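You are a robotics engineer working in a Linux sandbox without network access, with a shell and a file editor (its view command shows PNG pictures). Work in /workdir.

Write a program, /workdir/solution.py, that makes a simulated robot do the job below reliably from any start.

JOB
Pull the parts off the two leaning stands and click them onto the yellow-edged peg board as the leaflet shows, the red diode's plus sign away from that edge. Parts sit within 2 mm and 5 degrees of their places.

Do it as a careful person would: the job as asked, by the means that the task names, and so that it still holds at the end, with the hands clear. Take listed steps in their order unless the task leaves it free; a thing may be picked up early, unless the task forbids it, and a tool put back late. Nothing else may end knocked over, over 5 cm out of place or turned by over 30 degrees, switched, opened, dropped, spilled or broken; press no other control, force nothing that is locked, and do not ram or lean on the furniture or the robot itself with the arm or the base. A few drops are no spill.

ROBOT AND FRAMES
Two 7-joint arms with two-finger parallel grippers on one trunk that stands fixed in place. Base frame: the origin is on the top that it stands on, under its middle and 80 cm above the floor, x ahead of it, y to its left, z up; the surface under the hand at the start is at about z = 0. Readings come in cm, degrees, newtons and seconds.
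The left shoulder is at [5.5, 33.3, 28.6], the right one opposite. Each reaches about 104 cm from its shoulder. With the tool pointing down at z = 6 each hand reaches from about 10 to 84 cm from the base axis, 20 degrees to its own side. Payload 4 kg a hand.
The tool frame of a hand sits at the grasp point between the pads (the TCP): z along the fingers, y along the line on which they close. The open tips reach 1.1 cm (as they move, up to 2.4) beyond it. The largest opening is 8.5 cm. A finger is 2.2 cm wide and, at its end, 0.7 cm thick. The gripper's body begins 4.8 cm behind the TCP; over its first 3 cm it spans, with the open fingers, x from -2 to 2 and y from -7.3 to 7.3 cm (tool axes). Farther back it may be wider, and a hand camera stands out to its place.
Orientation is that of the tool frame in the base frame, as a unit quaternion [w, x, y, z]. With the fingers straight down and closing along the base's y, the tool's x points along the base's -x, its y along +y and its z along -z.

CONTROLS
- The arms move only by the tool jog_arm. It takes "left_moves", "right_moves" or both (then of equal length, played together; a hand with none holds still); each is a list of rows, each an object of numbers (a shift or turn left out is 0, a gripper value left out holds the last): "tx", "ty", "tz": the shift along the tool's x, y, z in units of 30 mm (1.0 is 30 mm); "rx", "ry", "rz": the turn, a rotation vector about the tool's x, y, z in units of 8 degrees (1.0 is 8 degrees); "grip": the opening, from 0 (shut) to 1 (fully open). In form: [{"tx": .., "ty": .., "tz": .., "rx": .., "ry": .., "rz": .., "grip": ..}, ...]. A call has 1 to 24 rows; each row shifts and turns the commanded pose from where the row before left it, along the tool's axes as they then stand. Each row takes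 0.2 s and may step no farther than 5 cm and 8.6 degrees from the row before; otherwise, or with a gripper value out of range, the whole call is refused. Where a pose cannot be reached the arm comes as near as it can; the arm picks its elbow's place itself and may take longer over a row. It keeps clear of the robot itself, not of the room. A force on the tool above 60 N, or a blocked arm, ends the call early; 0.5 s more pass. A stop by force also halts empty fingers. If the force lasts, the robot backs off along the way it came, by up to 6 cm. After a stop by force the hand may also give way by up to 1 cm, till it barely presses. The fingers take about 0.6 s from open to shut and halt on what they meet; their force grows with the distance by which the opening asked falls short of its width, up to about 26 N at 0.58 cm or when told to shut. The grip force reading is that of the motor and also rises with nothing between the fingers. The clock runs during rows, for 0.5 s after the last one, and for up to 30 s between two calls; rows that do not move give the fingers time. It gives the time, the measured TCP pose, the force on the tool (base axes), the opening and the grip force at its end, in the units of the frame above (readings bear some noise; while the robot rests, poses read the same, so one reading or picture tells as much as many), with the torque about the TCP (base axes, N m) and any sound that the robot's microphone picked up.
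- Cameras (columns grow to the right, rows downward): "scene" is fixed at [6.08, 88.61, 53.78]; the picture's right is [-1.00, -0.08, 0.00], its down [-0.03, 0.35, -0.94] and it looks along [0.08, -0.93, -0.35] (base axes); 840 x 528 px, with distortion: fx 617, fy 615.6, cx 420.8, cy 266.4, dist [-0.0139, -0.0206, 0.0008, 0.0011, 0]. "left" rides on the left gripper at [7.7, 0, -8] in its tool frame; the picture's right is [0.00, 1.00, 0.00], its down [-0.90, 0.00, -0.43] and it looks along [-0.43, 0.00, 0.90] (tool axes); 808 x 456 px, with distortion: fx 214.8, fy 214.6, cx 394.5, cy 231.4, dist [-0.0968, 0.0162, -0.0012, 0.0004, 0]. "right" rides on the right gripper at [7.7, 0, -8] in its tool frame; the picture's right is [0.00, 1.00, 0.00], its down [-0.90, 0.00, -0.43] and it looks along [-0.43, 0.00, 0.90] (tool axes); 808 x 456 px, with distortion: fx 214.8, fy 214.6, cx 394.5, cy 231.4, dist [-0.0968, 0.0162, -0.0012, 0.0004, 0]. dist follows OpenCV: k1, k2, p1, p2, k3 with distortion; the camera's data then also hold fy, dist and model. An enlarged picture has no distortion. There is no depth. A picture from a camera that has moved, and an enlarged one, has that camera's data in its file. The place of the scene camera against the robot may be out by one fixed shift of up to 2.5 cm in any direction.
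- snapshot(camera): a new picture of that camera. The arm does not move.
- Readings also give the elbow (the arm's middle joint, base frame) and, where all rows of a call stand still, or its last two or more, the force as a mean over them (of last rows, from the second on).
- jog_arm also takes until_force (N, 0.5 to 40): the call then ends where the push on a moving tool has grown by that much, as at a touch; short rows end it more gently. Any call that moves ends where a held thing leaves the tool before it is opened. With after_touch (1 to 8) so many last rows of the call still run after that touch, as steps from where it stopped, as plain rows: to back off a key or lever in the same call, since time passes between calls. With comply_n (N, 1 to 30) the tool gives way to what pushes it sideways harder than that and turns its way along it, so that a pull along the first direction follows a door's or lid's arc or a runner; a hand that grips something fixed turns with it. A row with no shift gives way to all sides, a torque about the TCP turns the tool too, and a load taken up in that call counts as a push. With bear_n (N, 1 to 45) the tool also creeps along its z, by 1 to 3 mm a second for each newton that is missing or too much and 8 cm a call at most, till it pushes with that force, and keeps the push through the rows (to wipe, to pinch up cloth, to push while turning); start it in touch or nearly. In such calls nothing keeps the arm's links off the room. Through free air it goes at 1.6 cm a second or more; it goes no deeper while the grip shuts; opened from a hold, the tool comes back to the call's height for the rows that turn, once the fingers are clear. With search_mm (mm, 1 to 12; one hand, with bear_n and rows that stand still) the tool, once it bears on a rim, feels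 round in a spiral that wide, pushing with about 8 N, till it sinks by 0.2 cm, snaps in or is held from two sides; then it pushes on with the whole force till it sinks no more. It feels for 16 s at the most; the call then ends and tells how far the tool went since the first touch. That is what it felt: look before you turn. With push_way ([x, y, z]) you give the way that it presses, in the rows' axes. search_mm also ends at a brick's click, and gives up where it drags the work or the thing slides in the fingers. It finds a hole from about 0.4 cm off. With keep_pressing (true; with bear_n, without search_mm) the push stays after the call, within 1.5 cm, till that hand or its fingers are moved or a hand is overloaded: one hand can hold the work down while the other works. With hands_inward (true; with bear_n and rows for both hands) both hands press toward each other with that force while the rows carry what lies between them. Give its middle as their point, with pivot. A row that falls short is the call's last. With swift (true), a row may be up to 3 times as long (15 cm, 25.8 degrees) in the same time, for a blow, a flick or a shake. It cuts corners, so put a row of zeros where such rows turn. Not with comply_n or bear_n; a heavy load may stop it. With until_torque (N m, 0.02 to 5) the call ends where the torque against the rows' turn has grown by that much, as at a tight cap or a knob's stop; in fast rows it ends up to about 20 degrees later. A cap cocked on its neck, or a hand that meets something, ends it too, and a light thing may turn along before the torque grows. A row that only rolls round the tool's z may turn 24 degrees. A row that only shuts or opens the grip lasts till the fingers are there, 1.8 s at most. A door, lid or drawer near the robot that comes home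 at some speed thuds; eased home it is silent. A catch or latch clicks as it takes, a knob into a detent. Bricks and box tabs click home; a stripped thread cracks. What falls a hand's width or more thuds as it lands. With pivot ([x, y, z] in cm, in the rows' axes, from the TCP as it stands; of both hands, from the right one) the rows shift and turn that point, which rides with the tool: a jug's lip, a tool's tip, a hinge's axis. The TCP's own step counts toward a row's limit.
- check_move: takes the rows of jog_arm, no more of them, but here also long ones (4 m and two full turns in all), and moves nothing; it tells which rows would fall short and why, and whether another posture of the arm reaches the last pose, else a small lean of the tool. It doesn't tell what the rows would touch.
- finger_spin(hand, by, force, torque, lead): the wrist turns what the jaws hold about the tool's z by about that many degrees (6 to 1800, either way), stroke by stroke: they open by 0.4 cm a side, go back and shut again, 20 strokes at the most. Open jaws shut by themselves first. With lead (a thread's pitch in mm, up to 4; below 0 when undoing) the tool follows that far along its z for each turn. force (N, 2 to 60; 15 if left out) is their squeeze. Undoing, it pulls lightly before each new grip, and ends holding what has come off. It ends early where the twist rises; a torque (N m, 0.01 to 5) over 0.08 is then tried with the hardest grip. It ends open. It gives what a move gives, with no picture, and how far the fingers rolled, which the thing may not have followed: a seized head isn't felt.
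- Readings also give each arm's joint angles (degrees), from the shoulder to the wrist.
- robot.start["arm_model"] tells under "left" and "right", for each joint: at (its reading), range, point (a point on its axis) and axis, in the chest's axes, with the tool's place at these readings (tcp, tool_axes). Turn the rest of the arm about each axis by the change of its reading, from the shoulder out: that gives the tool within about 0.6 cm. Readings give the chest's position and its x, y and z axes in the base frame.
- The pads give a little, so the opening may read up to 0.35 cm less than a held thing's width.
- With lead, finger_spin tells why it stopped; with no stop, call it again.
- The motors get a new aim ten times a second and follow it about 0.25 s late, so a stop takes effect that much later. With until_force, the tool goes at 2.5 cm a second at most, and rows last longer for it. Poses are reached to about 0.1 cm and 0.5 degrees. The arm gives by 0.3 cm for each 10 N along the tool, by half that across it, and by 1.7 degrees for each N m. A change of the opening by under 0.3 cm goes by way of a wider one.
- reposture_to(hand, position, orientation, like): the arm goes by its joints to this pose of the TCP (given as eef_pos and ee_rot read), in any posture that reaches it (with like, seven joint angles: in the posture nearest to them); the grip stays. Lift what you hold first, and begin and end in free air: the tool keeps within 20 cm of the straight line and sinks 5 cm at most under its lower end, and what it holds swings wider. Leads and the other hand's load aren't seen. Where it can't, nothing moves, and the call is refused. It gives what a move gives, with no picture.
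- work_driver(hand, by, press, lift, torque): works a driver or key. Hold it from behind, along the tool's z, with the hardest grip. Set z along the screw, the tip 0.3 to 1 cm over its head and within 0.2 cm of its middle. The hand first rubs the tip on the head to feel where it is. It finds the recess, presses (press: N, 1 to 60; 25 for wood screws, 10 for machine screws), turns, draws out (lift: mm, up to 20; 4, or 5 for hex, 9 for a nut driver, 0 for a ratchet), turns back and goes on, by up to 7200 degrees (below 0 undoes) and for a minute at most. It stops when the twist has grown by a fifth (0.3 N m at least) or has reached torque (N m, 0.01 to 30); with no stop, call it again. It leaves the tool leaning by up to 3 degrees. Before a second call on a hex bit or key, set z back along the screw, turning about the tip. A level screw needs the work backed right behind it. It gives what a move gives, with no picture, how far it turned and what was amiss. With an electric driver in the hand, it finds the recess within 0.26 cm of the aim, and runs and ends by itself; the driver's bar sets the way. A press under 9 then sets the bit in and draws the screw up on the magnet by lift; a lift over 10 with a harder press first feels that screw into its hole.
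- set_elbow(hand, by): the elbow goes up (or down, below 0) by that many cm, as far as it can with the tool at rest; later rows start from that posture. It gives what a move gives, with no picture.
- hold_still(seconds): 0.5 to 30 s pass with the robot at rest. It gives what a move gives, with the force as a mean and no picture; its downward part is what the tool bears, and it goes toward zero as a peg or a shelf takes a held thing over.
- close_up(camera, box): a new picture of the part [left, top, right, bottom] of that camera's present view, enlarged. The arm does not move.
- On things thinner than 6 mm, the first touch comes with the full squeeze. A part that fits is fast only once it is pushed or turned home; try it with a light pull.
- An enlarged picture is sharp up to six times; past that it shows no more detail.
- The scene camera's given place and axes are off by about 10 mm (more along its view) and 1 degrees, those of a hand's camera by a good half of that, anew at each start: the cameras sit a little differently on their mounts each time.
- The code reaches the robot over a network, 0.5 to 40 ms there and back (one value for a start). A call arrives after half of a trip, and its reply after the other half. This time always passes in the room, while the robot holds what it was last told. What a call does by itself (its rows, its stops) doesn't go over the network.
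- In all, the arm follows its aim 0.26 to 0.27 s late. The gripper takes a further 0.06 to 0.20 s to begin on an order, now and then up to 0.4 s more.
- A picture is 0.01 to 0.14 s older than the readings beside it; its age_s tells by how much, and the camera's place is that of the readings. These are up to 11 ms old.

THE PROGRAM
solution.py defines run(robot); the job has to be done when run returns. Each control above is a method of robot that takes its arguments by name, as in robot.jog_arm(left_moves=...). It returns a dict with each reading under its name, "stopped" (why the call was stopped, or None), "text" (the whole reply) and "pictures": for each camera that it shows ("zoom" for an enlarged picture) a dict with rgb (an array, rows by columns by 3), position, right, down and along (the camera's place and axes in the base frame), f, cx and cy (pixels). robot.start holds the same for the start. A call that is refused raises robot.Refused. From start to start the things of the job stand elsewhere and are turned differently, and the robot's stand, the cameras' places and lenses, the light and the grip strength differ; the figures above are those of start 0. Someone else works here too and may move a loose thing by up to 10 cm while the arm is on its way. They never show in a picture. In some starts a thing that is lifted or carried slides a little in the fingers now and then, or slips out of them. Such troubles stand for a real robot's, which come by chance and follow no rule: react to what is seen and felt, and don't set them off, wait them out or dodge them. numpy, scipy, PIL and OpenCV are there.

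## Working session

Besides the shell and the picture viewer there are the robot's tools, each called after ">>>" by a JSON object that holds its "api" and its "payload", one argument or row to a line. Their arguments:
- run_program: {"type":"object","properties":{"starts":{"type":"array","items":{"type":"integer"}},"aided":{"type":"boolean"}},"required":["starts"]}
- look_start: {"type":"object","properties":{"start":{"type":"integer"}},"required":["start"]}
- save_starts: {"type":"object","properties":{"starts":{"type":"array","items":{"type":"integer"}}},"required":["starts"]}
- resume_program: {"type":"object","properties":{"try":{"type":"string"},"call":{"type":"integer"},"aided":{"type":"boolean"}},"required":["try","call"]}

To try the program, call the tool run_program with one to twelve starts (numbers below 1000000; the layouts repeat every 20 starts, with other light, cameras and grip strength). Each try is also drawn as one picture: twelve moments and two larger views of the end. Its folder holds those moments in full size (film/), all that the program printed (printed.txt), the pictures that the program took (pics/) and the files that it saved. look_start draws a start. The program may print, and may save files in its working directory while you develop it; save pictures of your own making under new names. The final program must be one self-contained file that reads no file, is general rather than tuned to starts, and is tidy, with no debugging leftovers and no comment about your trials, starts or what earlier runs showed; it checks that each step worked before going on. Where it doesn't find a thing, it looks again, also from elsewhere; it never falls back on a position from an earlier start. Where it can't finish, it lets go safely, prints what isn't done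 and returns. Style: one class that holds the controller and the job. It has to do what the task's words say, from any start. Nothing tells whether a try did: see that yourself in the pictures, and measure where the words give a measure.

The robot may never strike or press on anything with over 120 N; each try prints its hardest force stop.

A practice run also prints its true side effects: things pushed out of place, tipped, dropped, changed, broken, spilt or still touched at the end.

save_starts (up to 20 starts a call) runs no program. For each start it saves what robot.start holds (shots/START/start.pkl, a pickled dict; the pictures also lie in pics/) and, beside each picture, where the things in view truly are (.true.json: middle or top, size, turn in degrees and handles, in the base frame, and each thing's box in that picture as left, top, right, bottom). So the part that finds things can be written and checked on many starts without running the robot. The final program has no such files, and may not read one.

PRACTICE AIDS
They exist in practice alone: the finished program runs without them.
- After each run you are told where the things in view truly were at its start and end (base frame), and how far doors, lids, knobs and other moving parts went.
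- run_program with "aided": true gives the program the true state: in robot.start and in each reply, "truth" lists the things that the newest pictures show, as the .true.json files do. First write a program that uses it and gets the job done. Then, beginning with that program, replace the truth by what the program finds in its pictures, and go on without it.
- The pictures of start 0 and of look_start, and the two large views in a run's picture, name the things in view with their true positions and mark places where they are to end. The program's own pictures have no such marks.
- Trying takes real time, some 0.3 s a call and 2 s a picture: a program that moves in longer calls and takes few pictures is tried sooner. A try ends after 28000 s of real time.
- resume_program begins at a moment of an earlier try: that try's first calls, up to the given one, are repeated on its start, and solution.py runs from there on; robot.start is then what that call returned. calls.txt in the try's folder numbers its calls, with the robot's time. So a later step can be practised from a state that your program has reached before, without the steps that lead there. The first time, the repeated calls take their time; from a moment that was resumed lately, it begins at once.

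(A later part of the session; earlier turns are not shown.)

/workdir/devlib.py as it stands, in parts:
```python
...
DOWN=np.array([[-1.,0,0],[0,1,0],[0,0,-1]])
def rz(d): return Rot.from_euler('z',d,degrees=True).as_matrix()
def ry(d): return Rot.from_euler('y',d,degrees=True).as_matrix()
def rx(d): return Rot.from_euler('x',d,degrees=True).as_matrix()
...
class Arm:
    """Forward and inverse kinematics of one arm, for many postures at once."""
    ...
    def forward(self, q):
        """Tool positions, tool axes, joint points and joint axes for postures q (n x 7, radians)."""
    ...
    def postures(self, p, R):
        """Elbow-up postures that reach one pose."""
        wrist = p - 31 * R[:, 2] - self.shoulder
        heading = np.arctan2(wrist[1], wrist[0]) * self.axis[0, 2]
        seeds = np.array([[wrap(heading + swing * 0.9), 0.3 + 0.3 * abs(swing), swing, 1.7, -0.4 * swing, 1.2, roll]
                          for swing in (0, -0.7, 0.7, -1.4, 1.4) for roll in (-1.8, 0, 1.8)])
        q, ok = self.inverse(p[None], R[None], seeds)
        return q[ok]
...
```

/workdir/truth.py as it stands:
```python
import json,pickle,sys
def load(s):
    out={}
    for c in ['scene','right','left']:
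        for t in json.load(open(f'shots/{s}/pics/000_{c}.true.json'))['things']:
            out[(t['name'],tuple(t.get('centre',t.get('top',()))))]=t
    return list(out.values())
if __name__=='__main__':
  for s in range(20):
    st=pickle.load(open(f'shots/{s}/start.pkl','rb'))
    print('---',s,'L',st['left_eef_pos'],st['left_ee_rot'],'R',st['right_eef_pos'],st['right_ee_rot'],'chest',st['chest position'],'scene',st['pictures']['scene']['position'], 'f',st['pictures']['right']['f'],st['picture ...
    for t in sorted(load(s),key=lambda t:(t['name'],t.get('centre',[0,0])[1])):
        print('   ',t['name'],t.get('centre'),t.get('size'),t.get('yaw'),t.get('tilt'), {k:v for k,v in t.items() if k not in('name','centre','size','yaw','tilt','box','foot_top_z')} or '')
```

View /workdir/v/a.png

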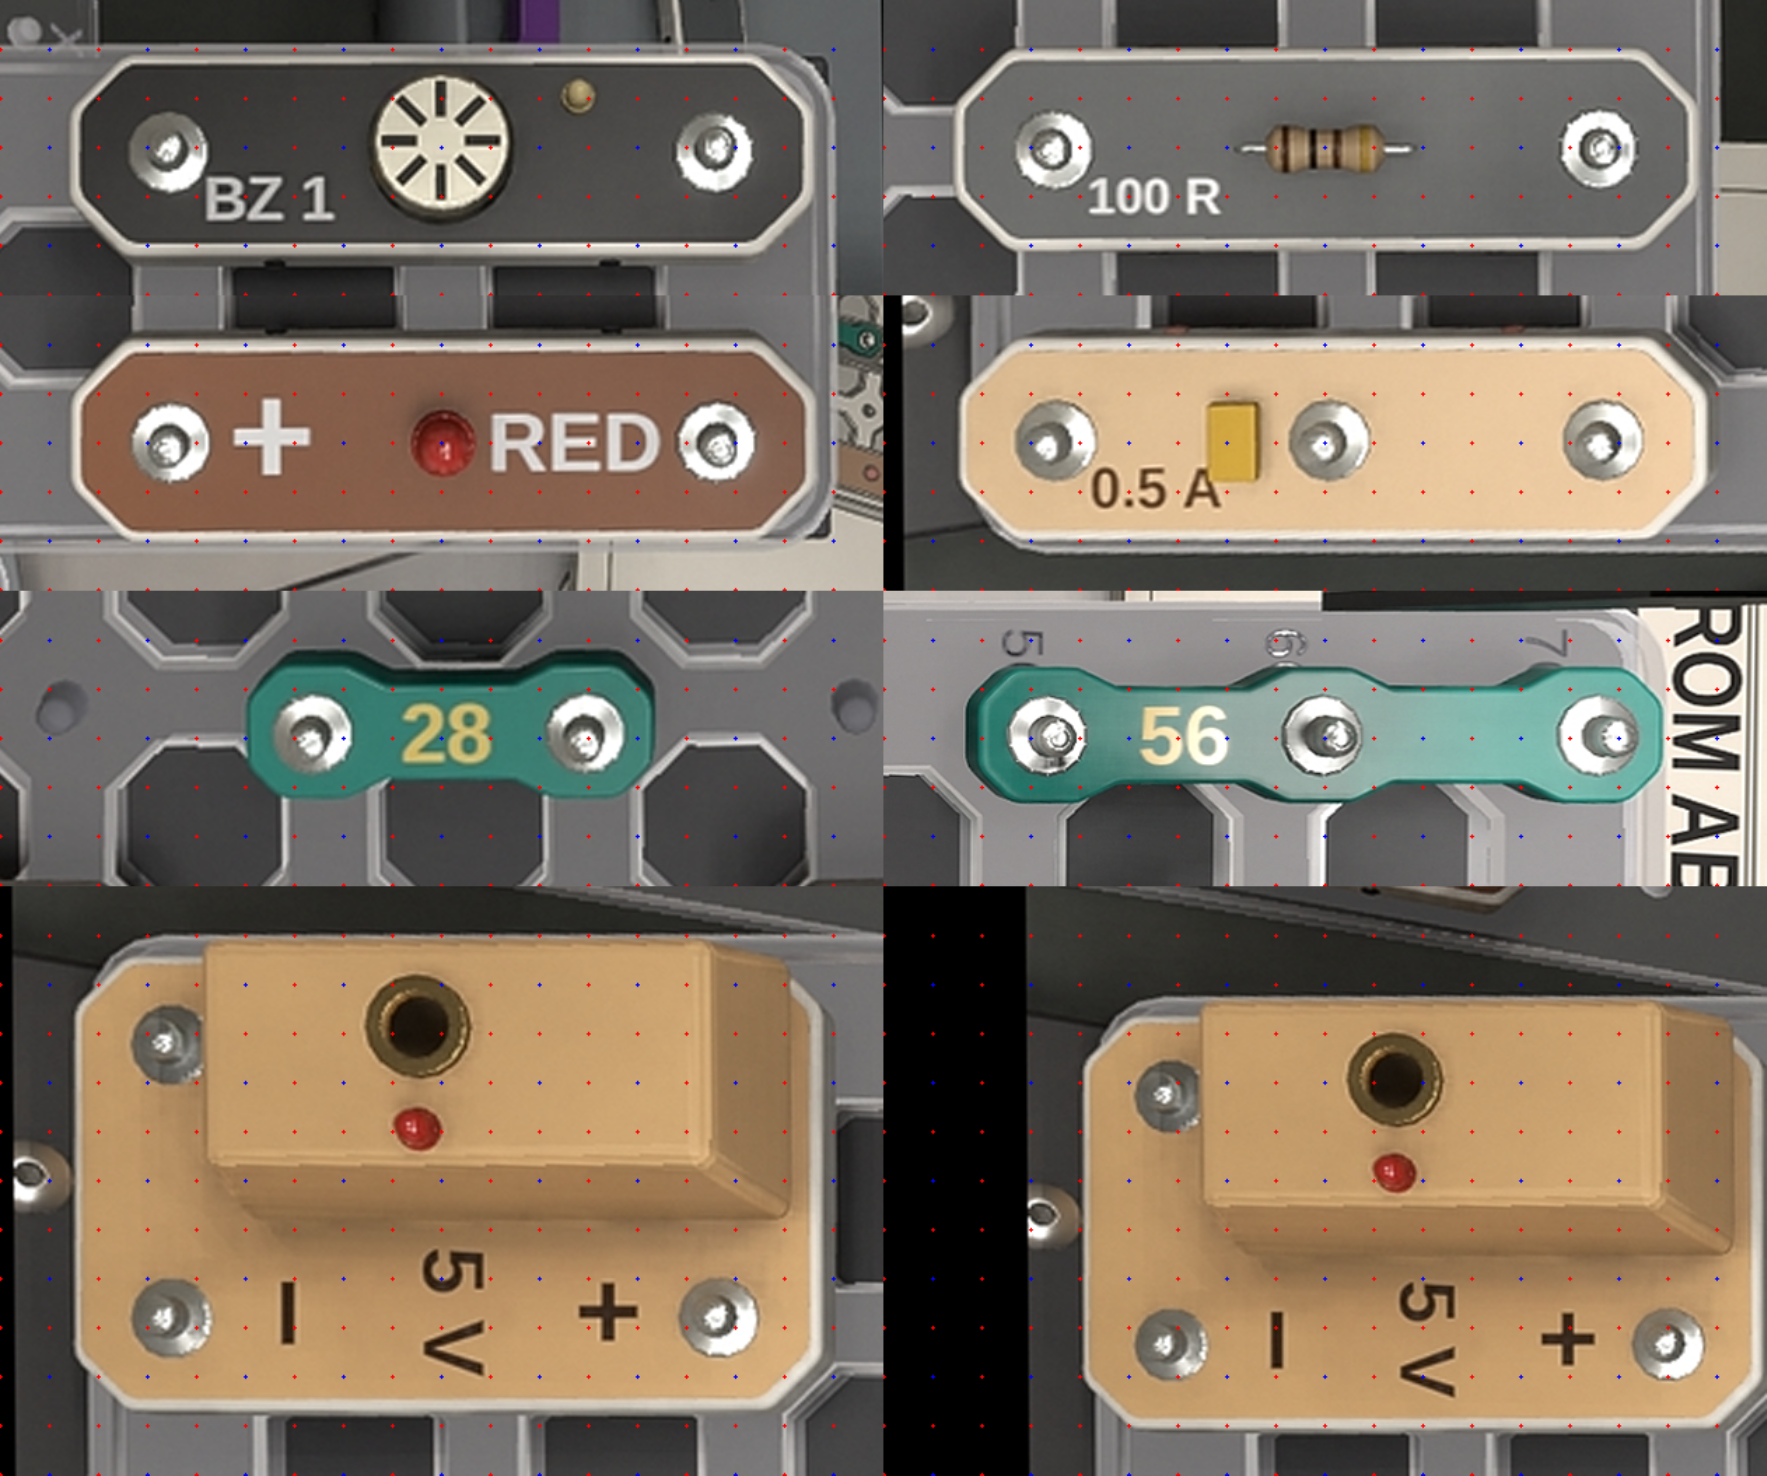

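```bash
cd /workdir; cat > feas.py <<'E'
from devlib import *
import truth,sys
def pose(p=(0,0,0),R=np.eye(3)):
    T=np.eye(4);T[:3,:3]=R;T[:3,3]=p;return T
def hand_balls(w):
    k=5.4+0.12*w
    b=[(sx*x,sy*y,z,r) for x,y,z,r in((.5,w/2+.7,-1,.8),(.6,w/2+2.3,-2.4,.9),(.9,(k+w/2+2.3)/2,-4.6,1),(1.1,k,-6.7,.95),(1,k-1.3,-8.2,1.1)) for sx in(-1,1) for sy in(-1,1)]
    b+=[(0,0,z,4.) for z in(-12,-15,-18,-21,-24,-27)]+[(0,0,-31,5.),(-4.3,0,-9.3,2.4),(5,0,-11.5,1.3)]
    b+=[(x,s*y,z,2.3) for x,y,z in((7.9,1.2,-9.4),(6,2.8,-15)) for s in(-1,1)]
    return np.array(b)
def boxp(T,lo,hi):
    N=np.r_[T[:3,:3].T,-T[:3,:3].T];d=np.r_[hi,-np.array(lo)]+N@T[:3,3];return np.c_[N,-d]
def env_clear(P,r,obst):
    out=(P[...,2]-r).min(-1)-1.5
    for O in obst:
        D=P@O[:,:3].T+O[:,3]
        dist=np.where(D.max(-1)>0,np.linalg.norm(np.maximum(D,0),axis=-1)*.9,D.max(-1))
        out=np.minimum(out,(np.maximum(dist,D.max(-1))-r).min(-1))
    return out
def seg(P,a,b):
    a=np.array(a,float);b=np.array(b,float);d=b-a
    t=np.clip(((P-a)*d).sum(-1,keepdims=True)/(d*d).sum(-1,keepdims=True),0,1);return np.linalg.norm(P-a-t*d,axis=-1)
BODY=[((6,33,0),(6,33,28.6),5.2),((6,-33,0),(6,-33,28.6),5.2),((-4,0,7),(7,0,7),4.5),((0,0,0),(-10,0,80),3.)]
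def reach(arm,T,w):
    B=hand_balls(w);P=B[:,:3]@T[:3,:3].T+T[:3,3]
    c=min((seg(P,a,b)-B[:,3]-r).min() for a,b,r in BODY)
    if c<1: return -9
    Q=arm.postures(T[:3,3],T[:3,:3])
    if not len(Q): return -8
    pts=arm.forward(Q)[2]
    c2=(seg(P[None],pts[:,None,1],pts[:,None,3])-B[:,3]-4.7).min(1)
    return min(c,c2.max())
PLAN=[('supply',.5,1,90,1),('fuse',4,0,0,1),('sounder',4,3,90,1),('resistor',6,1,90,1),('long',3,6,0,1),('medium',6,5,90,1),('medium',2,0,0,2),('long',1,4,90,2),('diode',6,3,-90,2),('medium',4,5,90,2),('medium',4,1,90,2),('short',5.5,6,0,2),('short',5.5,0,0,2)]
SRC=[('supply',1,.5,1),('fuse',1,4,1),('short',1,3,3.5),('sounder',1,0,6),('resistor',1,2,6),('diode',1,4,6),('long',0,0,2),('long',0,2,2),('medium',0,4,1),('short',0,4,3.5),('medium',0,0,6),('medium',0,2,6),('medium',0,4,6)]
def grasp(kind,th,flip):
    R=ry(th)@rz(flip)@DOWN;s=np.radians(abs(th))
    if kind=='supply': tip=np.array([.5,1.17,.3+1.1*np.sin(s)])
    else: tip=np.array([0,0,-.5+1.1*np.sin(s)])
    tip[0]-=np.sign(th)*min(1.1,abs(th)/20)*np.cos(s)*.8
    return pose(tip-2.43*R[:,2],R)
def layout(s):
    t=truth.load(s);g=lambda n:[x for x in t if x['name']==n]
    b=g('yellow-edged peg board')[0];Rb=rz(b['yaw']);B=pose(np.r_[b['centre'][:2],1.08]+Rb@[0,.35,0],Rb)
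    ll=sorted(g('long link'),key=lambda x:x['centre'][1])[0];r=g('resistor card')[0]
    S=[]
    for x,dx in((ll,3.75),(r,-5.05)):
        S.append(pose(np.r_[x['centre'][:2],8.6]+rz(x['yaw'])@[dx,0,0],rz(x['yaw']-90)@rx(38)))
    lf=g('leaflet');L=pose(np.r_[lf[0]['centre'][:2],0],rz(lf[0]['yaw'])) if lf else pose([max(b['centre'][0]+26,58),b['centre'][1],0],rz(-90))
    return B,S,L
def obstacles(S,L):
    O=[]
    for T in S:
        F=pose(np.r_[T[:2,3],0],T[:3,:3]@rx(-38));n=T[:3,2]
        O.append(np.r_[boxp(F,(-7.1,-10,-1),(7.1,9.4,16.6)),[np.r_[n,-n@T[:3,3]-1.1]]])
    n=L[:3,:3]@rx(62)[:,2]
    O.append(np.r_[boxp(L,(-21,-9.65,-1),(21,9.65,26.5)),[np.r_[n,-n@(L@[0,-9.65,0,1])[:3]]]])
    return O
if __name__=='__main__':
  PIT=(0,12,-12,25,-25,38,-38)
  for s in map(int,sys.argv[1:]):
    st=pickle.load(open(f'shots/{s}/start.pkl','rb'));arms={h:Arm(st,h) for h in('left','right')}
    B,S,L=layout(s);O=obstacles(S,L)
    def ok(h,T,w,n):
        Bl=hand_balls(w)
        e=env_clear(Bl[:,:3]@T[:3,:3].T+T[:3,3],Bl[:,3],O)
        if e<.4: return 'E'
        r=min(reach(arms[h],T,w),reach(arms[h],pose(n*4)@T,w))
        return '.' if r>1 else 'S' if r!=-8 else 'R'
    picks={}
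    for i,(k,si,c,r) in enumerate(SRC):
        P=S[si]@pose([(c-2)*2.8,(r-3.5)*2.8,.76],rz(90))
        picks[i]={(h,th,f):ok(h,P@grasp(k,th,f),3,P[:3,2]) for h in arms for th in PIT for f in(0,180)}
    print('==',s,B[:3,3],[T[:2,3] for T in S])
    for i,p in picks.items():
        if not any(v=='.' and k[1]==0 for k,v in p.items()): print('   pick',SRC[i],[(k[0][0],)+k[1:] for k,v in p.items() if v=='.'][:12])
    for k,c,r,a,lv in PLAN:
        res=[];why=''
        for aa in ((a,a+180) if k in('long','medium','short') else (a,)):
            P=B@pose([(c-3)*2.8,(r-3)*2.8,.11+.65*lv],rz(aa))
            pl={key:ok(key[0],P@grasp(k,*key[1:]),2.8 if k not in('long','medium','short') else 2.2,P[:3,2]) for key in picks[0]}
            why+=''.join(pl.values())+' '
            for i in picks:
                if SRC[i][0]==k: res+=[(abs(key[1]),key[0][0],i) for key in pl if pl[key]=='.' and picks[i][key]=='.']
        best={i:min([x[:2] for x in res if x[2]==i],default=None) for i in picks if SRC[i][0]==k}
        if any(v is None or v[0]>0 for v in best.values()): print('   ',k,c,r,best,why if not res else '')
E
(python3 feas.py 0 1 2 3 4 5 6 7 8 9 > f0.txt & python3 feas.py 10 11 12 13 14 15 16 17 18 19 > f1.txt; wait); cat f0.txt f1.txt | tr -d "'" | cut -c1-200
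```

```text
== 0 [33.95  6.69  1.08] [array([ 27.45, -13.33]), array([23.66, 26.66])]
   pick (supply, 1, 0.5, 1) []
   pick (fuse, 1, 4, 1) [(r, 25, 180), (r, 38, 0), (r, 38, 180)]
   pick (short, 1, 3, 3.5) [(r, 12, 180), (r, 25, 180), (r, 38, 0), (r, 38, 180)]
   pick (sounder, 1, 0, 6) [(l, 38, 0), (l, 38, 180), (r, 12, 180), (r, 25, 0), (r, 25, 180), (r, 38, 0), (r, 38, 180)]
   pick (long, 0, 0, 2) [(l, 12, 0), (l, 12, 180), (l, 25, 0), (l, 25, 180), (l, 38, 0), (l, 38, 180), (r, 12, 0), (r, 12, 180), (r, 25, 0), (r, 25, 180), (r, 38, 0), (r, 38, 180)]
    supply 0.5 1 {0: None} EEEEEEEEEEEEEEEEEEEEEEEEEEEE 
    fuse 4 0 {1: None} ...E..EE..EEER...E..EE..EEE. 
    sounder 4 3 {3: (12, r)} 
    resistor 6 1 {4: None} EEEEEEEEEEEEEEEEEEEEEEEEEEEE 
    long 3 6 {6: (12, l), 7: (0, l)} 
    medium 6 5 {8: (12, l), 10: (12, l), 11: (12, l), 12: (12, l)} 
    long 1 4 {6: (12, l), 7: (0, l)} 
    diode 6 3 {5: None} EEEEEEEEEEEEEEEEEEEEEEEEEEEE 
    short 5.5 6 {2: (12, r), 9: (0, l)} 
    short 5.5 0 {2: (12, r), 9: (0, l)} 
== 1 [36.65 36.51  1.08] [array([22.62, 14.46]), array([24.65, 56.91])]
   pick (fuse, 1, 4, 1) [(l, -25, 180)]
   pick (short, 1, 3, 3.5) [(l, 25, 0), (l, 25, 180), (l, 38, 0), (l, 38, 180), (l, -38, 0), (l, -38, 180)]
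   pick (diode, 1, 4, 6) [(l, 25, 0), (l, 25, 180), (l, 38, 0), (l, 38, 180)]
   pick (medium, 0, 4, 1) [(l, 25, 0), (l, 25, 180), (l, 38, 0), (l, 38, 180), (r, 25, 0), (r, 25, 180), (r, 38, 0), (r, 38, 180)]
   pick (short, 0, 4, 3.5) [(l, 12, 0), (l, 12, 180), (l, 25, 0), (l, 25, 180), (l, 38, 0), (l, 38, 180), (r, 12, 0), (r, 12, 180), (r, 25, 0), (r, 25, 180), (r, 38, 0), (r, 38, 180)]
    supply 0.5 1 {0: None} EEEEEEEEEEEEEEEEEEEEEEEEEEEE 
    fuse 4 0 {1: (25, l)} 
    resistor 6 1 {4: (25, l)} 
    long 3 6 {6: (25, r), 7: (12, l)} 
    medium 6 5 {8: (25, l), 10: (0, r), 11: (0, r), 12: (0, l)} 
    medium 2 0 {8: (25, r), 10: (12, r), 11: (12, l), 12: (12, l)} 
    long 1 4 {6: (38, l), 7: (12, l)} 
    diode 6 3 {5: None} ......EE..EE........EERREERR 
    medium 4 5 {8: (25, l), 10: (25, l), 11: (12, l), 12: (0, l)} 
    medium 4 1 {8: (25, l), 10: (0, r), 11: (0, r), 12: (0, l)} 
    short 5.5 6 {2: (25, l), 9: (12, l)} 
    short 5.5 0 {2: (38, l), 9: (12, r)} 
== 2 [29.55  6.5   1.08] [array([ 28.45, -13.73]), array([37.06, 27.55])]
   pick (supply, 1, 0.5, 1) [(l, 38, 0), (l, 38, 180), (r, 12, 0), (r, 12, 180), (r, 25, 0), (r, 25, 180), (r, 38, 0), (r, 38, 180)]
    supply 0.5 1 {0: (12, r)} 
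    resistor 6 1 {4: None} EEEEEEEEEEEEEEEEEEEEEEEEEEEE 
    medium 6 5 {8: None, 10: None, 11: None, 12: None} EEEEEEEEEEEEEEEEEEEEEEEEEEEE EEEEEEEEEEEEEEEEEEEEEEEEEEEE 
    diode 6 3 {5: None} EEEEEEEEEEEEEEEEEEEEEEEEEEEE 
    short 5.5 6 {2: (12, r), 9: (12, l)} 
== 3 [31.45 32.26  1.08] [array([33.43,  9.79]), array([33.35, 53.98])]
   pick (fuse, 1, 4, 1) [(l, 38, 0), (l, 38, 180)]
   pick (short, 1, 3, 3.5) [(l, 25, 0), (l, 25, 180), (l, 38, 0), (l, 38, 180)]
   pick (diode, 1, 4, 6) [(l, 12, 0), (l, 12, 180), (l, 25, 0), (l, 25, 180), (l, 38, 0), (l, 38, 180)]
    supply 0.5 1 {0: (12, l)} 
    fuse 4 0 {1: (38, l)} 
    resistor 6 1 {4: (12, l)} 
    medium 6 5 {8: (38, r), 10: (38, r), 11: (38, r), 12: (38, r)} 
    long 1 4 {6: (25, l), 7: (0, l)} 
    diode 6 3 {5: None} ..RREERREESSEE....EE..EESSEE 
    short 5.5 6 {2: (25, l), 9: (12, l)} 
    short 5.5 0 {2: (25, l), 9: (0, r)} 
== 4 [22.85 25.57  1.08] [array([19.44,  4.93]), array([23.36, 46.85])]
   pick (supply, 1, 0.5, 1) [(l, -25, 0), (l, -25, 180), (l, -38, 180)]
   pick (fuse, 1, 4, 1) []
   pick (short, 1, 3, 3.5) []
   pick (sounder, 1, 0, 6) [(l, 25, 0), (l, 25, 180), (l, 38, 0), (l, 38, 180)]
   pick (resistor, 1, 2, 6) [(l, 25, 0), (l, 25, 180), (l, 38, 0), (l, 38, 180)]
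   pick (diode, 1, 4, 6) [(l, 38, 0), (l, 38, 180)]
   pick (long, 0, 0, 2) [(l, 12, 0), (l, 12, 180), (l, 25, 0), (l, 25, 180), (l, 38, 0), (l, 38, 180), (r, 12, 0), (r, 12, 180), (r, 25, 0), (r, 25, 180), (r, 38, 0), (r, 38, 180)]
   pick (long, 0, 2, 2) [(l, 25, 180), (l, 38, 0), (l, 38, 180), (r, 25, 180), (r, 38, 0), (r, 38, 180)]
   pick (medium, 0, 4, 1) []
   pick (short, 0, 4, 3.5) [(l, 25, 0), (l, 25, 180), (l, 38, 0), (l, 38, 180), (r, 25, 0), (r, 25, 180), (r, 38, 0), (r, 38, 180)]
   pick (medium, 0, 2, 6) [(l, 12, 0), (l, 12, 180), (l, 25, 0), (l, 25, 180), (l, 38, 0), (l, 38, 180), (r, 12, 0), (r, 12, 180), (r, 25, 0), (r, 25, 180), (r, 38, 0), (r, 38, 180)]
   pick (medium, 0, 4, 6) [(l, 12, 0), (l, 12, 180), (l, 25, 0), (l, 25, 180), (l, 38, 0), (l, 38, 180), (r, 12, 0), (r, 12, 180), (r, 25, 0), (r, 25, 180), (r, 38, 0), (r, 38, 180)]
    supply 0.5 1 {0: (25, l)} 
    fuse 4 0 {1: None} ...E...E..EEE....E..RE..EEE. 
    sounder 4 3 {3: None} RRRSRRSS..SS.....S..SS..SS.. 
    resistor 6 1 {4: None} EEEEEEEEEEEEEEEEEEEEEEEEEEEE 
    long 3 6 {6: (12, r), 7: (38, l)} 
    medium 6 5 {8: None, 10: (25, r), 11: (25, r), 12: (25, r)} 
    medium 2 0 {8: None, 10: (0, l), 11: (12, l), 12: (12, l)} 
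    long 1 4 {6: (12, l), 7: (25, l)} 
    diode 6 3 {5: None} EEEEEEEESSEESSEEEEEEEESSEESS 
    medium 4 5 {8: None, 10: (0, r), 11: (12, r), 12: (12, r)} 
    medium 4 1 {8: None, 10: (0, r), 11: (12, l), 12: (12, l)} 
    short 5.5 6 {2: None, 9: None} SSSSSSSSSSSSSSSSSSSSSSSSSSSS SSSSSSSSSSSSSSSSSSSSSSSSSSSS 
    short 5.5 0 {2: None, 9: (25, l)} 
== 5 [37.05  6.24  1.08] [array([ 22.55, -15.5 ]), array([28.16, 27.24])]
   pick (supply, 1, 0.5, 1) []
   pick (medium, 0, 4, 1) [(l, 25, 0), (l, 25, 180), (l, 38, 0), (l, 38, 180)]
    supply 0.5 1 {0: None} EEEEEEEEEEEERREEEEEEEEEEEE.. 
    resistor 6 1 {4: (25, l)} 
    medium 6 5 {8: (25, l), 10: (0, l), 11: (0, l), 12: (0, l)} 
    medium 2 0 {8: (25, l), 10: (0, l), 11: (0, l), 12: (0, l)} 
    medium 4 5 {8: (25, l), 10: (0, l), 11: (0, l), 12: (0, l)} 
    medium 4 1 {8: (25, l), 10: (0, l), 11: (0, l), 12: (0, l)} 
    short 5.5 0 {2: (12, r), 9: (12, l)} 
== 6 [30.75  5.92  1.08] [array([ 32.84, -14.7 ]), array([35.79, 26.62])]
   pick (supply, 1, 0.5, 1) [(l, 38, 0), (l, 38, 180), (r, 12, 0), (r, 12, 180), (r, 25, 0), (r, 25, 180), (r, 38, 0), (r, 38, 180)]
   pick (fuse, 1, 4, 1) [(l, 38, 0), (l, 38, 180), (r, 12, 0), (r, 12, 180), (r, 25, 0), (r, 25, 180), (r, 38, 0), (r, 38, 180)]
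    supply 0.5 1 {0: (12, r)} 
    fuse 4 0 {1: (12, r)} 
    medium 6 5 {8: None, 10: None, 11: None, 12: None} EEEEEEEEEEEEEEEEEEEEEEEEEEEE EEEEEEEEEEEEEEEEEEEEEEEEEEEE 
    diode 6 3 {5: (38, l)} 
    short 5.5 6 {2: (12, r), 9: (12, l)} 
== 7 [27.85  7.05  1.08] [array([ 28.14, -14.7 ]), array([33.25, 29.18])]
   pick (supply, 1, 0.5, 1) [(r, 25, 180), (r, 38, 0), (r, 38, 180)]
   pick (fuse, 1, 4, 1) [(r, 12, 180), (r, 25, 0), (r, 25, 180), (r, 38, 0), (r, 38, 180)]
   pick (short, 1, 3, 3.5) [(l, 38, 0), (l, 38, 180), (r, 12, 0), (r, 12, 180), (r, 25, 0), (r, 25, 180), (r, 38, 0), (r, 38, 180)]
    supply 0.5 1 {0: (25, r)} 
    fuse 4 0 {1: None} EEEEEEEE..EE..EEEEEEEE..EE.. 
    short 5.5 6 {2: (12, r), 9: (0, l)} 
    short 5.5 0 {2: None, 9: None} EEEEEEEEEEEEEEEEEEEEEEEEEEEE EEEEEEEEEEEEEEEEEEEEEEEEEEEE 
== 8 [38.95  6.19  1.08] [array([ 32.94, -13.56]), array([33.49, 26.38])]
   pick (supply, 1, 0.5, 1) [(r, 25, 180), (r, 38, 0), (r, 38, 180)]
    supply 0.5 1 {0: None} EEEE..EE..EEE.EEEE..EE..EEE. 
    resistor 6 1 {4: None} EEEEEEEE..EEE.EEEEEEEE..EEER 
    medium 6 5 {8: None, 10: None, 11: None, 12: None} EEEEEEEEEEEEEEEEEEEEEEEEEEEE EEEEEEEEEEEEEEEEEEEEEEEEEEEE 
    diode 6 3 {5: None} EEEEEEEEEEEEEEEEEEEEEEEEEEEE 
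== 9 [33.05  6.02  1.08] [array([ 27.94, -14.63]), array([22.95, 26.18])]
   pick (supply, 1, 0.5, 1) []
   pick (fuse, 1, 4, 1) [(r, 25, 0), (r, 25, 180), (r, 38, 0), (r, 38, 180)]
   pick (short, 1, 3, 3.5) [(r, 12, 180), (r, 25, 180), (r, 38, 0), (r, 38, 180)]
   pick (sounder, 1, 0, 6) [(l, 38, 0), (l, 38, 180), (r, 12, 180), (r, 25, 0), (r, 25, 180), (r, 38, 0), (r, 38, 180)]
    supply 0.5 1 {0: None} EEEEEEEEEEEEEEEEEEEEEEEEEEEE 
    fuse 4 0 {1: (25, r)} 
    sounder 4 3 {3: (12, r)} 
    resistor 6 1 {4: None} EEEEEEEEEEEEEEEEEEEEEEEEEEEE 
    medium 6 5 {8: (12, l), 10: (12, l), 11: (12, l), 12: (12, l)} 
    diode 6 3 {5: None} EEEEEEEEEEEEEEEEEEEEEEEEEEEE 
    short 5.5 6 {2: (12, r), 9: (0, l)} 
    short 5.5 0 {2: (12, r), 9: (0, l)} 
== 10 [30.55  6.79  1.08] [array([ 32.9 , -14.11]), array([33.85, 26.39])]
   pick (supply, 1, 0.5, 1) [(r, 25, 180), (r, 38, 0), (r, 38, 180)]
   pick (medium, 0, 4, 1) [(l, 12, 0), (l, 12, 180), (l, 25, 0), (l, 25, 180), (l, 38, 0), (l, 38, 180), (r, 38, 0), (r, 38, 180)]
    supply 0.5 1 {0: None} ....RR.ERREERR.......E..EE.. 
    medium 6 5 {8: None, 10: None, 11: None, 12: None} EEEEEEEEEEEEEEEEEEEEEEEEEEEE EEEEEEEEEEEEEEEEEEEEEEEEEEEE 
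    medium 2 0 {8: (12, l), 10: (0, l), 11: (0, l), 12: (0, l)} 
    long 1 4 {6: (12, l), 7: (12, l)} 
    diode 6 3 {5: (25, l)} 
    medium 4 5 {8: (12, l), 10: (0, l), 11: (0, l), 12: (0, l)} 
    medium 4 1 {8: (12, l), 10: (0, l), 11: (0, l), 12: (0, l)} 
    short 5.5 6 {2: (12, r), 9: (12, l)} 
== 11 [29.35 29.09  1.08] [array([25.14,  9.06]), array([30.1, 53. ])]
   pick (fuse, 1, 4, 1) []
   pick (short, 1, 3, 3.5) [(l, 25, 0), (l, 25, 180), (l, 38, 0), (l, 38, 180), (l, -38, 0), (l, -38, 180)]
   pick (diode, 1, 4, 6) [(l, 12, 0), (l, 12, 180), (l, 25, 0), (l, 25, 180), (l, 38, 0), (l, 38, 180)]
   pick (long, 0, 2, 2) [(l, 12, 0), (l, 12, 180), (l, 25, 0), (l, 25, 180), (l, 38, 0), (l, 38, 180), (r, 12, 0), (r, 12, 180), (r, 25, 0), (r, 25, 180), (r, 38, 0), (r, 38, 180)]
   pick (medium, 0, 4, 1) [(l, 25, 180), (l, 38, 0), (l, 38, 180), (r, 25, 180), (r, 38, 0), (r, 38, 180)]
   pick (short, 0, 4, 3.5) [(l, 12, 0), (l, 12, 180), (l, 25, 0), (l, 25, 180), (l, 38, 0), (l, 38, 180), (r, 12, 0), (r, 12, 180), (r, 25, 0), (r, 25, 180), (r, 38, 0), (r, 38, 180)]
    supply 0.5 1 {0: (12, l)} 
    fuse 4 0 {1: None} RRRRRR.ERREERR.......ERREERR 
    resistor 6 1 {4: None} EEEEEEEEEEEEEEEEEEEEEEEEEEEE 
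    long 3 6 {6: (0, r), 7: (12, l)} 
    medium 6 5 {8: (25, l), 10: (25, l), 11: (25, l), 12: (25, l)} 
    medium 2 0 {8: (25, r), 10: (0, r), 11: (0, r), 12: (0, r)} 
    long 1 4 {6: (0, r), 7: (12, l)} 
    diode 6 3 {5: None} EEEEEEEEEEEEEEEEEEEEEEEEEEEE 
    medium 4 5 {8: (25, l), 10: (0, r), 11: (0, l), 12: (0, l)} 
    medium 4 1 {8: (25, l), 10: (0, r), 11: (0, r), 12: (0, r)} 
    short 5.5 6 {2: (25, l), 9: (12, l)} 
    short 5.5 0 {2: (25, l), 9: (12, r)} 
== 12 [36.15  9.39  1.08] [array([ 28.01, -15.38]), array([22.75, 29.21])]
   pick (supply, 1, 0.5, 1) []
   pick (fuse, 1, 4, 1) [(r, 38, 180)]
   pick (short, 1, 3, 3.5) [(r, 25, 180), (r, 38, 180)]
   pick (sounder, 1, 0, 6) [(l, 38, 0), (l, 38, 180), (r, 12, 180), (r, 25, 180), (r, 38, 0), (r, 38, 180)]
   pick (resistor, 1, 2, 6) [(l, 38, 0), (l, 38, 180), (r, 12, 180), (r, 25, 0), (r, 25, 180), (r, 38, 0), (r, 38, 180)]
   pick (medium, 0, 4, 1) [(l, 25, 180), (l, 38, 0), (l, 38, 180)]
    supply 0.5 1 {0: None} EEEEEEEEEEEEEEEEEEEEEEEEEEEE 
    fuse 4 0 {1: None} ...........EER...........EE. 
    sounder 4 3 {3: (12, r)} 
    resistor 6 1 {4: (12, r)} 
    medium 6 5 {8: (25, l), 10: (0, l), 11: (0, l), 12: (0, l)} 
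    medium 2 0 {8: (25, l), 10: (0, l), 11: (0, l), 12: (0, l)} 
    medium 4 5 {8: (25, l), 10: (0, l), 11: (0, l), 12: (0, l)} 
    medium 4 1 {8: (25, l), 10: (0, l), 11: (0, l), 12: (0, l)} 
    short 5.5 6 {2: (25, r), 9: (0, l)} 
    short 5.5 0 {2: (25, r), 9: (0, l)} 
== 13 [31.55  8.04  1.08] [array([ 37.55, -12.93]), array([35.06, 28.86])]
   pick (supply, 1, 0.5, 1) [(r, 25, 0), (r, 25, 180), (r, 38, 0), (r, 38, 180)]
   pick (fuse, 1, 4, 1) [(l, 38, 0), (l, 38, 180), (r, 12, 0), (r, 12, 180), (r, 25, 0), (r, 25, 180), (r, 38, 0), (r, 38, 180)]
    supply 0.5 1 {0: (25, r)} 
    fuse 4 0 {1: (12, r)} 
    medium 6 5 {8: None, 10: None, 11: None, 12: None} EEEEEEEEEEEEEEEEEEEEEEEEEEEE EEEEEEEEEEEEEEEEEEEEEEEEEEEE 
== 14 [31.25 30.8   1.08] [array([30.03, 11.01]), array([27.55, 52.  ])]
   pick (fuse, 1, 4, 1) []
   pick (short, 1, 3, 3.5) [(l, 38, 0), (l, 38, 180)]
   pick (resistor, 1, 2, 6) [(l, 12, 0), (l, 12, 180), (l, 25, 0), (l, 25, 180), (l, 38, 0), (l, 38, 180)]
   pick (diode, 1, 4, 6) [(l, 25, 0), (l, 25, 180), (l, 38, 0), (l, 38, 180)]
    supply 0.5 1 {0: None} EEEEEEEESSEESSEEEEEEEESSEESS 
    fuse 4 0 {1: None} RRRRRR..RR.ERR........RR.ERR 
    resistor 6 1 {4: None} EEEEEEEEEEEEEEEEEEEEEEEEEEEE 
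    medium 6 5 {8: None, 10: None, 11: None, 12: None} EEEEEEEEEEEEEEEEEEEEEEEEEEEE EEEEEEEEEEEEEEEEEEEEEEEEEEEE 
    long 1 4 {6: (12, r), 7: (12, r)} 
    diode 6 3 {5: None} EEEEEEEEEEEEEEEEEEEEEEEEEEEE 
    short 5.5 6 {2: (38, l), 9: (12, l)} 
    short 5.5 0 {2: None, 9: (0, r)} 
== 15 [22.85 31.3   1.08] [array([30.61, 10.02]), array([25.67, 50.94])]
   pick (fuse, 1, 4, 1) []
   pick (short, 1, 3, 3.5) [(l, 38, 0), (l, 38, 180)]
   pick (resistor, 1, 2, 6) [(l, 12, 0), (l, 12, 180), (l, 25, 0), (l, 25, 180), (l, 38, 0), (l, 38, 180)]
   pick (diode, 1, 4, 6) [(l, 25, 0), (l, 25, 180), (l, 38, 0), (l, 38, 180)]
   pick (medium, 0, 4, 1) [(l, 12, 180), (l, 25, 0), (l, 25, 180), (l, 38, 0), (l, 38, 180), (r, 12, 180), (r, 25, 0), (r, 25, 180), (r, 38, 0), (r, 38, 180)]
    supply 0.5 1 {0: None} SRSRSSEESSEESSSRSRSSEESSEESS 
    fuse 4 0 {1: None} SSSSSSSSSS..SSSSSSSSSSSS..SS 
    sounder 4 3 {3: (25, l)} 
    resistor 6 1 {4: (25, l)} 
    medium 6 5 {8: (12, r), 10: (12, r), 11: (12, r), 12: (12, r)} 
    medium 2 0 {8: None, 10: None, 11: None, 12: None} SSSSSSSSSSSSSSSSSSSSSSSSSSSS SSSSSSSSSSSSSSSSSSSSSSSSSSSS 
    long 1 4 {6: (12, r), 7: (12, r)} 
    diode 6 3 {5: None} RRRR..RRE.SSEE........E.SSEE 
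    medium 4 5 {8: (12, l), 10: (0, r), 11: (0, r), 12: (0, r)} 
    medium 4 1 {8: (12, r), 10: (12, r), 11: (12, r), 12: (12, r)} 
    short 5.5 6 {2: (38, l), 9: (0, l)} 
    short 5.5 0 {2: (38, l), 9: (0, r)} 
== 16 [35.05  7.39  1.08] [array([ 37.75, -13.8 ]), array([27.96, 28.75])]
   pick (supply, 1, 0.5, 1) [(r, 38, 180)]
   pick (fuse, 1, 4, 1) [(r, 25, 180), (r, 38, 0), (r, 38, 180)]
   pick (short, 1, 3, 3.5) [(l, 38, 0), (l, 38, 180), (r, 12, 180), (r, 25, 0), (r, 25, 180), (r, 38, 0), (r, 38, 180)]
    supply 0.5 1 {0: None} EEEEEEEEEEEEEEEEEEEEEEEEEEEE 
    fuse 4 0 {1: (25, r)} 
    medium 6 5 {8: None, 10: None, 11: None, 12: None} EEEEEEEEEEEEEEEEEEEEEEEEEEEE EEEEEEEEEEEEEEEEEEEEEEEEEEEE 
    diode 6 3 {5: (12, r)} 
    short 5.5 6 {2: (12, r), 9: (12, l)} 
    short 5.5 0 {2: (12, r), 9: (0, l)} 
== 17 [30.85  4.99  1.08] [array([ 36.54, -15.6 ]), array([26.88, 26.27])]
   pick (supply, 1, 0.5, 1) []
    supply 0.5 1 {0: None} EEEEEEEEEEEERREEEEEEEEEEEE.. 
    medium 6 5 {8: None, 10: None, 11: None, 12: None} EEEEEEEEEEEEEEEEEEEEEEEEEEEE EEEEEEEEEEEEEEEEEEEEEEEEEEEE 
    short 5.5 6 {2: (12, r), 9: (12, l)} 
== 18 [32.45  5.38  1.08] [array([ 31.54, -14.77]), array([30.19, 26.92])]
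   pick (supply, 1, 0.5, 1) [(r, 25, 180), (r, 38, 180)]
   pick (fuse, 1, 4, 1) [(r, 25, 180), (r, 38, 0), (r, 38, 180)]
   pick (short, 1, 3, 3.5) [(l, 38, 0), (l, 38, 180), (r, 12, 0), (r, 12, 180), (r, 25, 0), (r, 25, 180), (r, 38, 0), (r, 38, 180)]
   pick (medium, 0, 4, 1) [(l, 12, 0), (l, 12, 180), (l, 25, 0), (l, 25, 180), (l, -25, 180), (l, 38, 0), (l, 38, 180)]
    supply 0.5 1 {0: None} EEEE..EERREERREEEE..EE..EE.. 
    fuse 4 0 {1: (25, r)} 
    resistor 6 1 {4: None} EEEE..EE..EES.EEEE..EE..EES. 
    medium 6 5 {8: None, 10: None, 11: None, 12: None} EEEEEEEEEEEEEEEEEEEEEEEEEEEE EEEEEEEEEEEEEEEEEEEEEEEEEEEE 
    medium 2 0 {8: (12, l), 10: (0, l), 11: (0, l), 12: (0, l)} 
    diode 6 3 {5: None} EEEEEEEEEEEEEEEEEEEEEEEEEEEE 
    medium 4 5 {8: (12, l), 10: (0, l), 11: (0, l), 12: (0, l)} 
    medium 4 1 {8: (12, l), 10: (0, l), 11: (0, l), 12: (0, l)} 
    short 5.5 6 {2: (25, r), 9: (25, l)} 
    short 5.5 0 {2: (12, r), 9: (0, l)} 
== 19 [32.85  6.3   1.08] [array([ 21.95, -13.37]), array([32.55, 26.1 ])]
   pick (supply, 1, 0.5, 1) [(r, 25, 180), (r, 38, 0), (r, 38, 180)]
   pick (long, 0, 0, 2) [(l, 12, 0), (l, 12, 180), (l, 25, 0), (l, 25, 180), (l, 38, 0), (l, 38, 180), (r, 12, 0), (r, 12, 180), (r, 25, 0), (r, 25, 180), (r, 38, 0), (r, 38, 180)]
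    supply 0.5 1 {0: None} EEEEEEEERREERREEEEEEEE..EE.. 
    resistor 6 1 {4: None} EEEEEEEEEEEEEEEEEEEEEEEEEEEE 
    long 3 6 {6: (12, l), 7: (0, l)} 
    long 1 4 {6: (12, l), 7: (0, l)} 
    diode 6 3 {5: (12, r)} 
    short 5.5 0 {2: (12, r), 9: (12, l)} 
```

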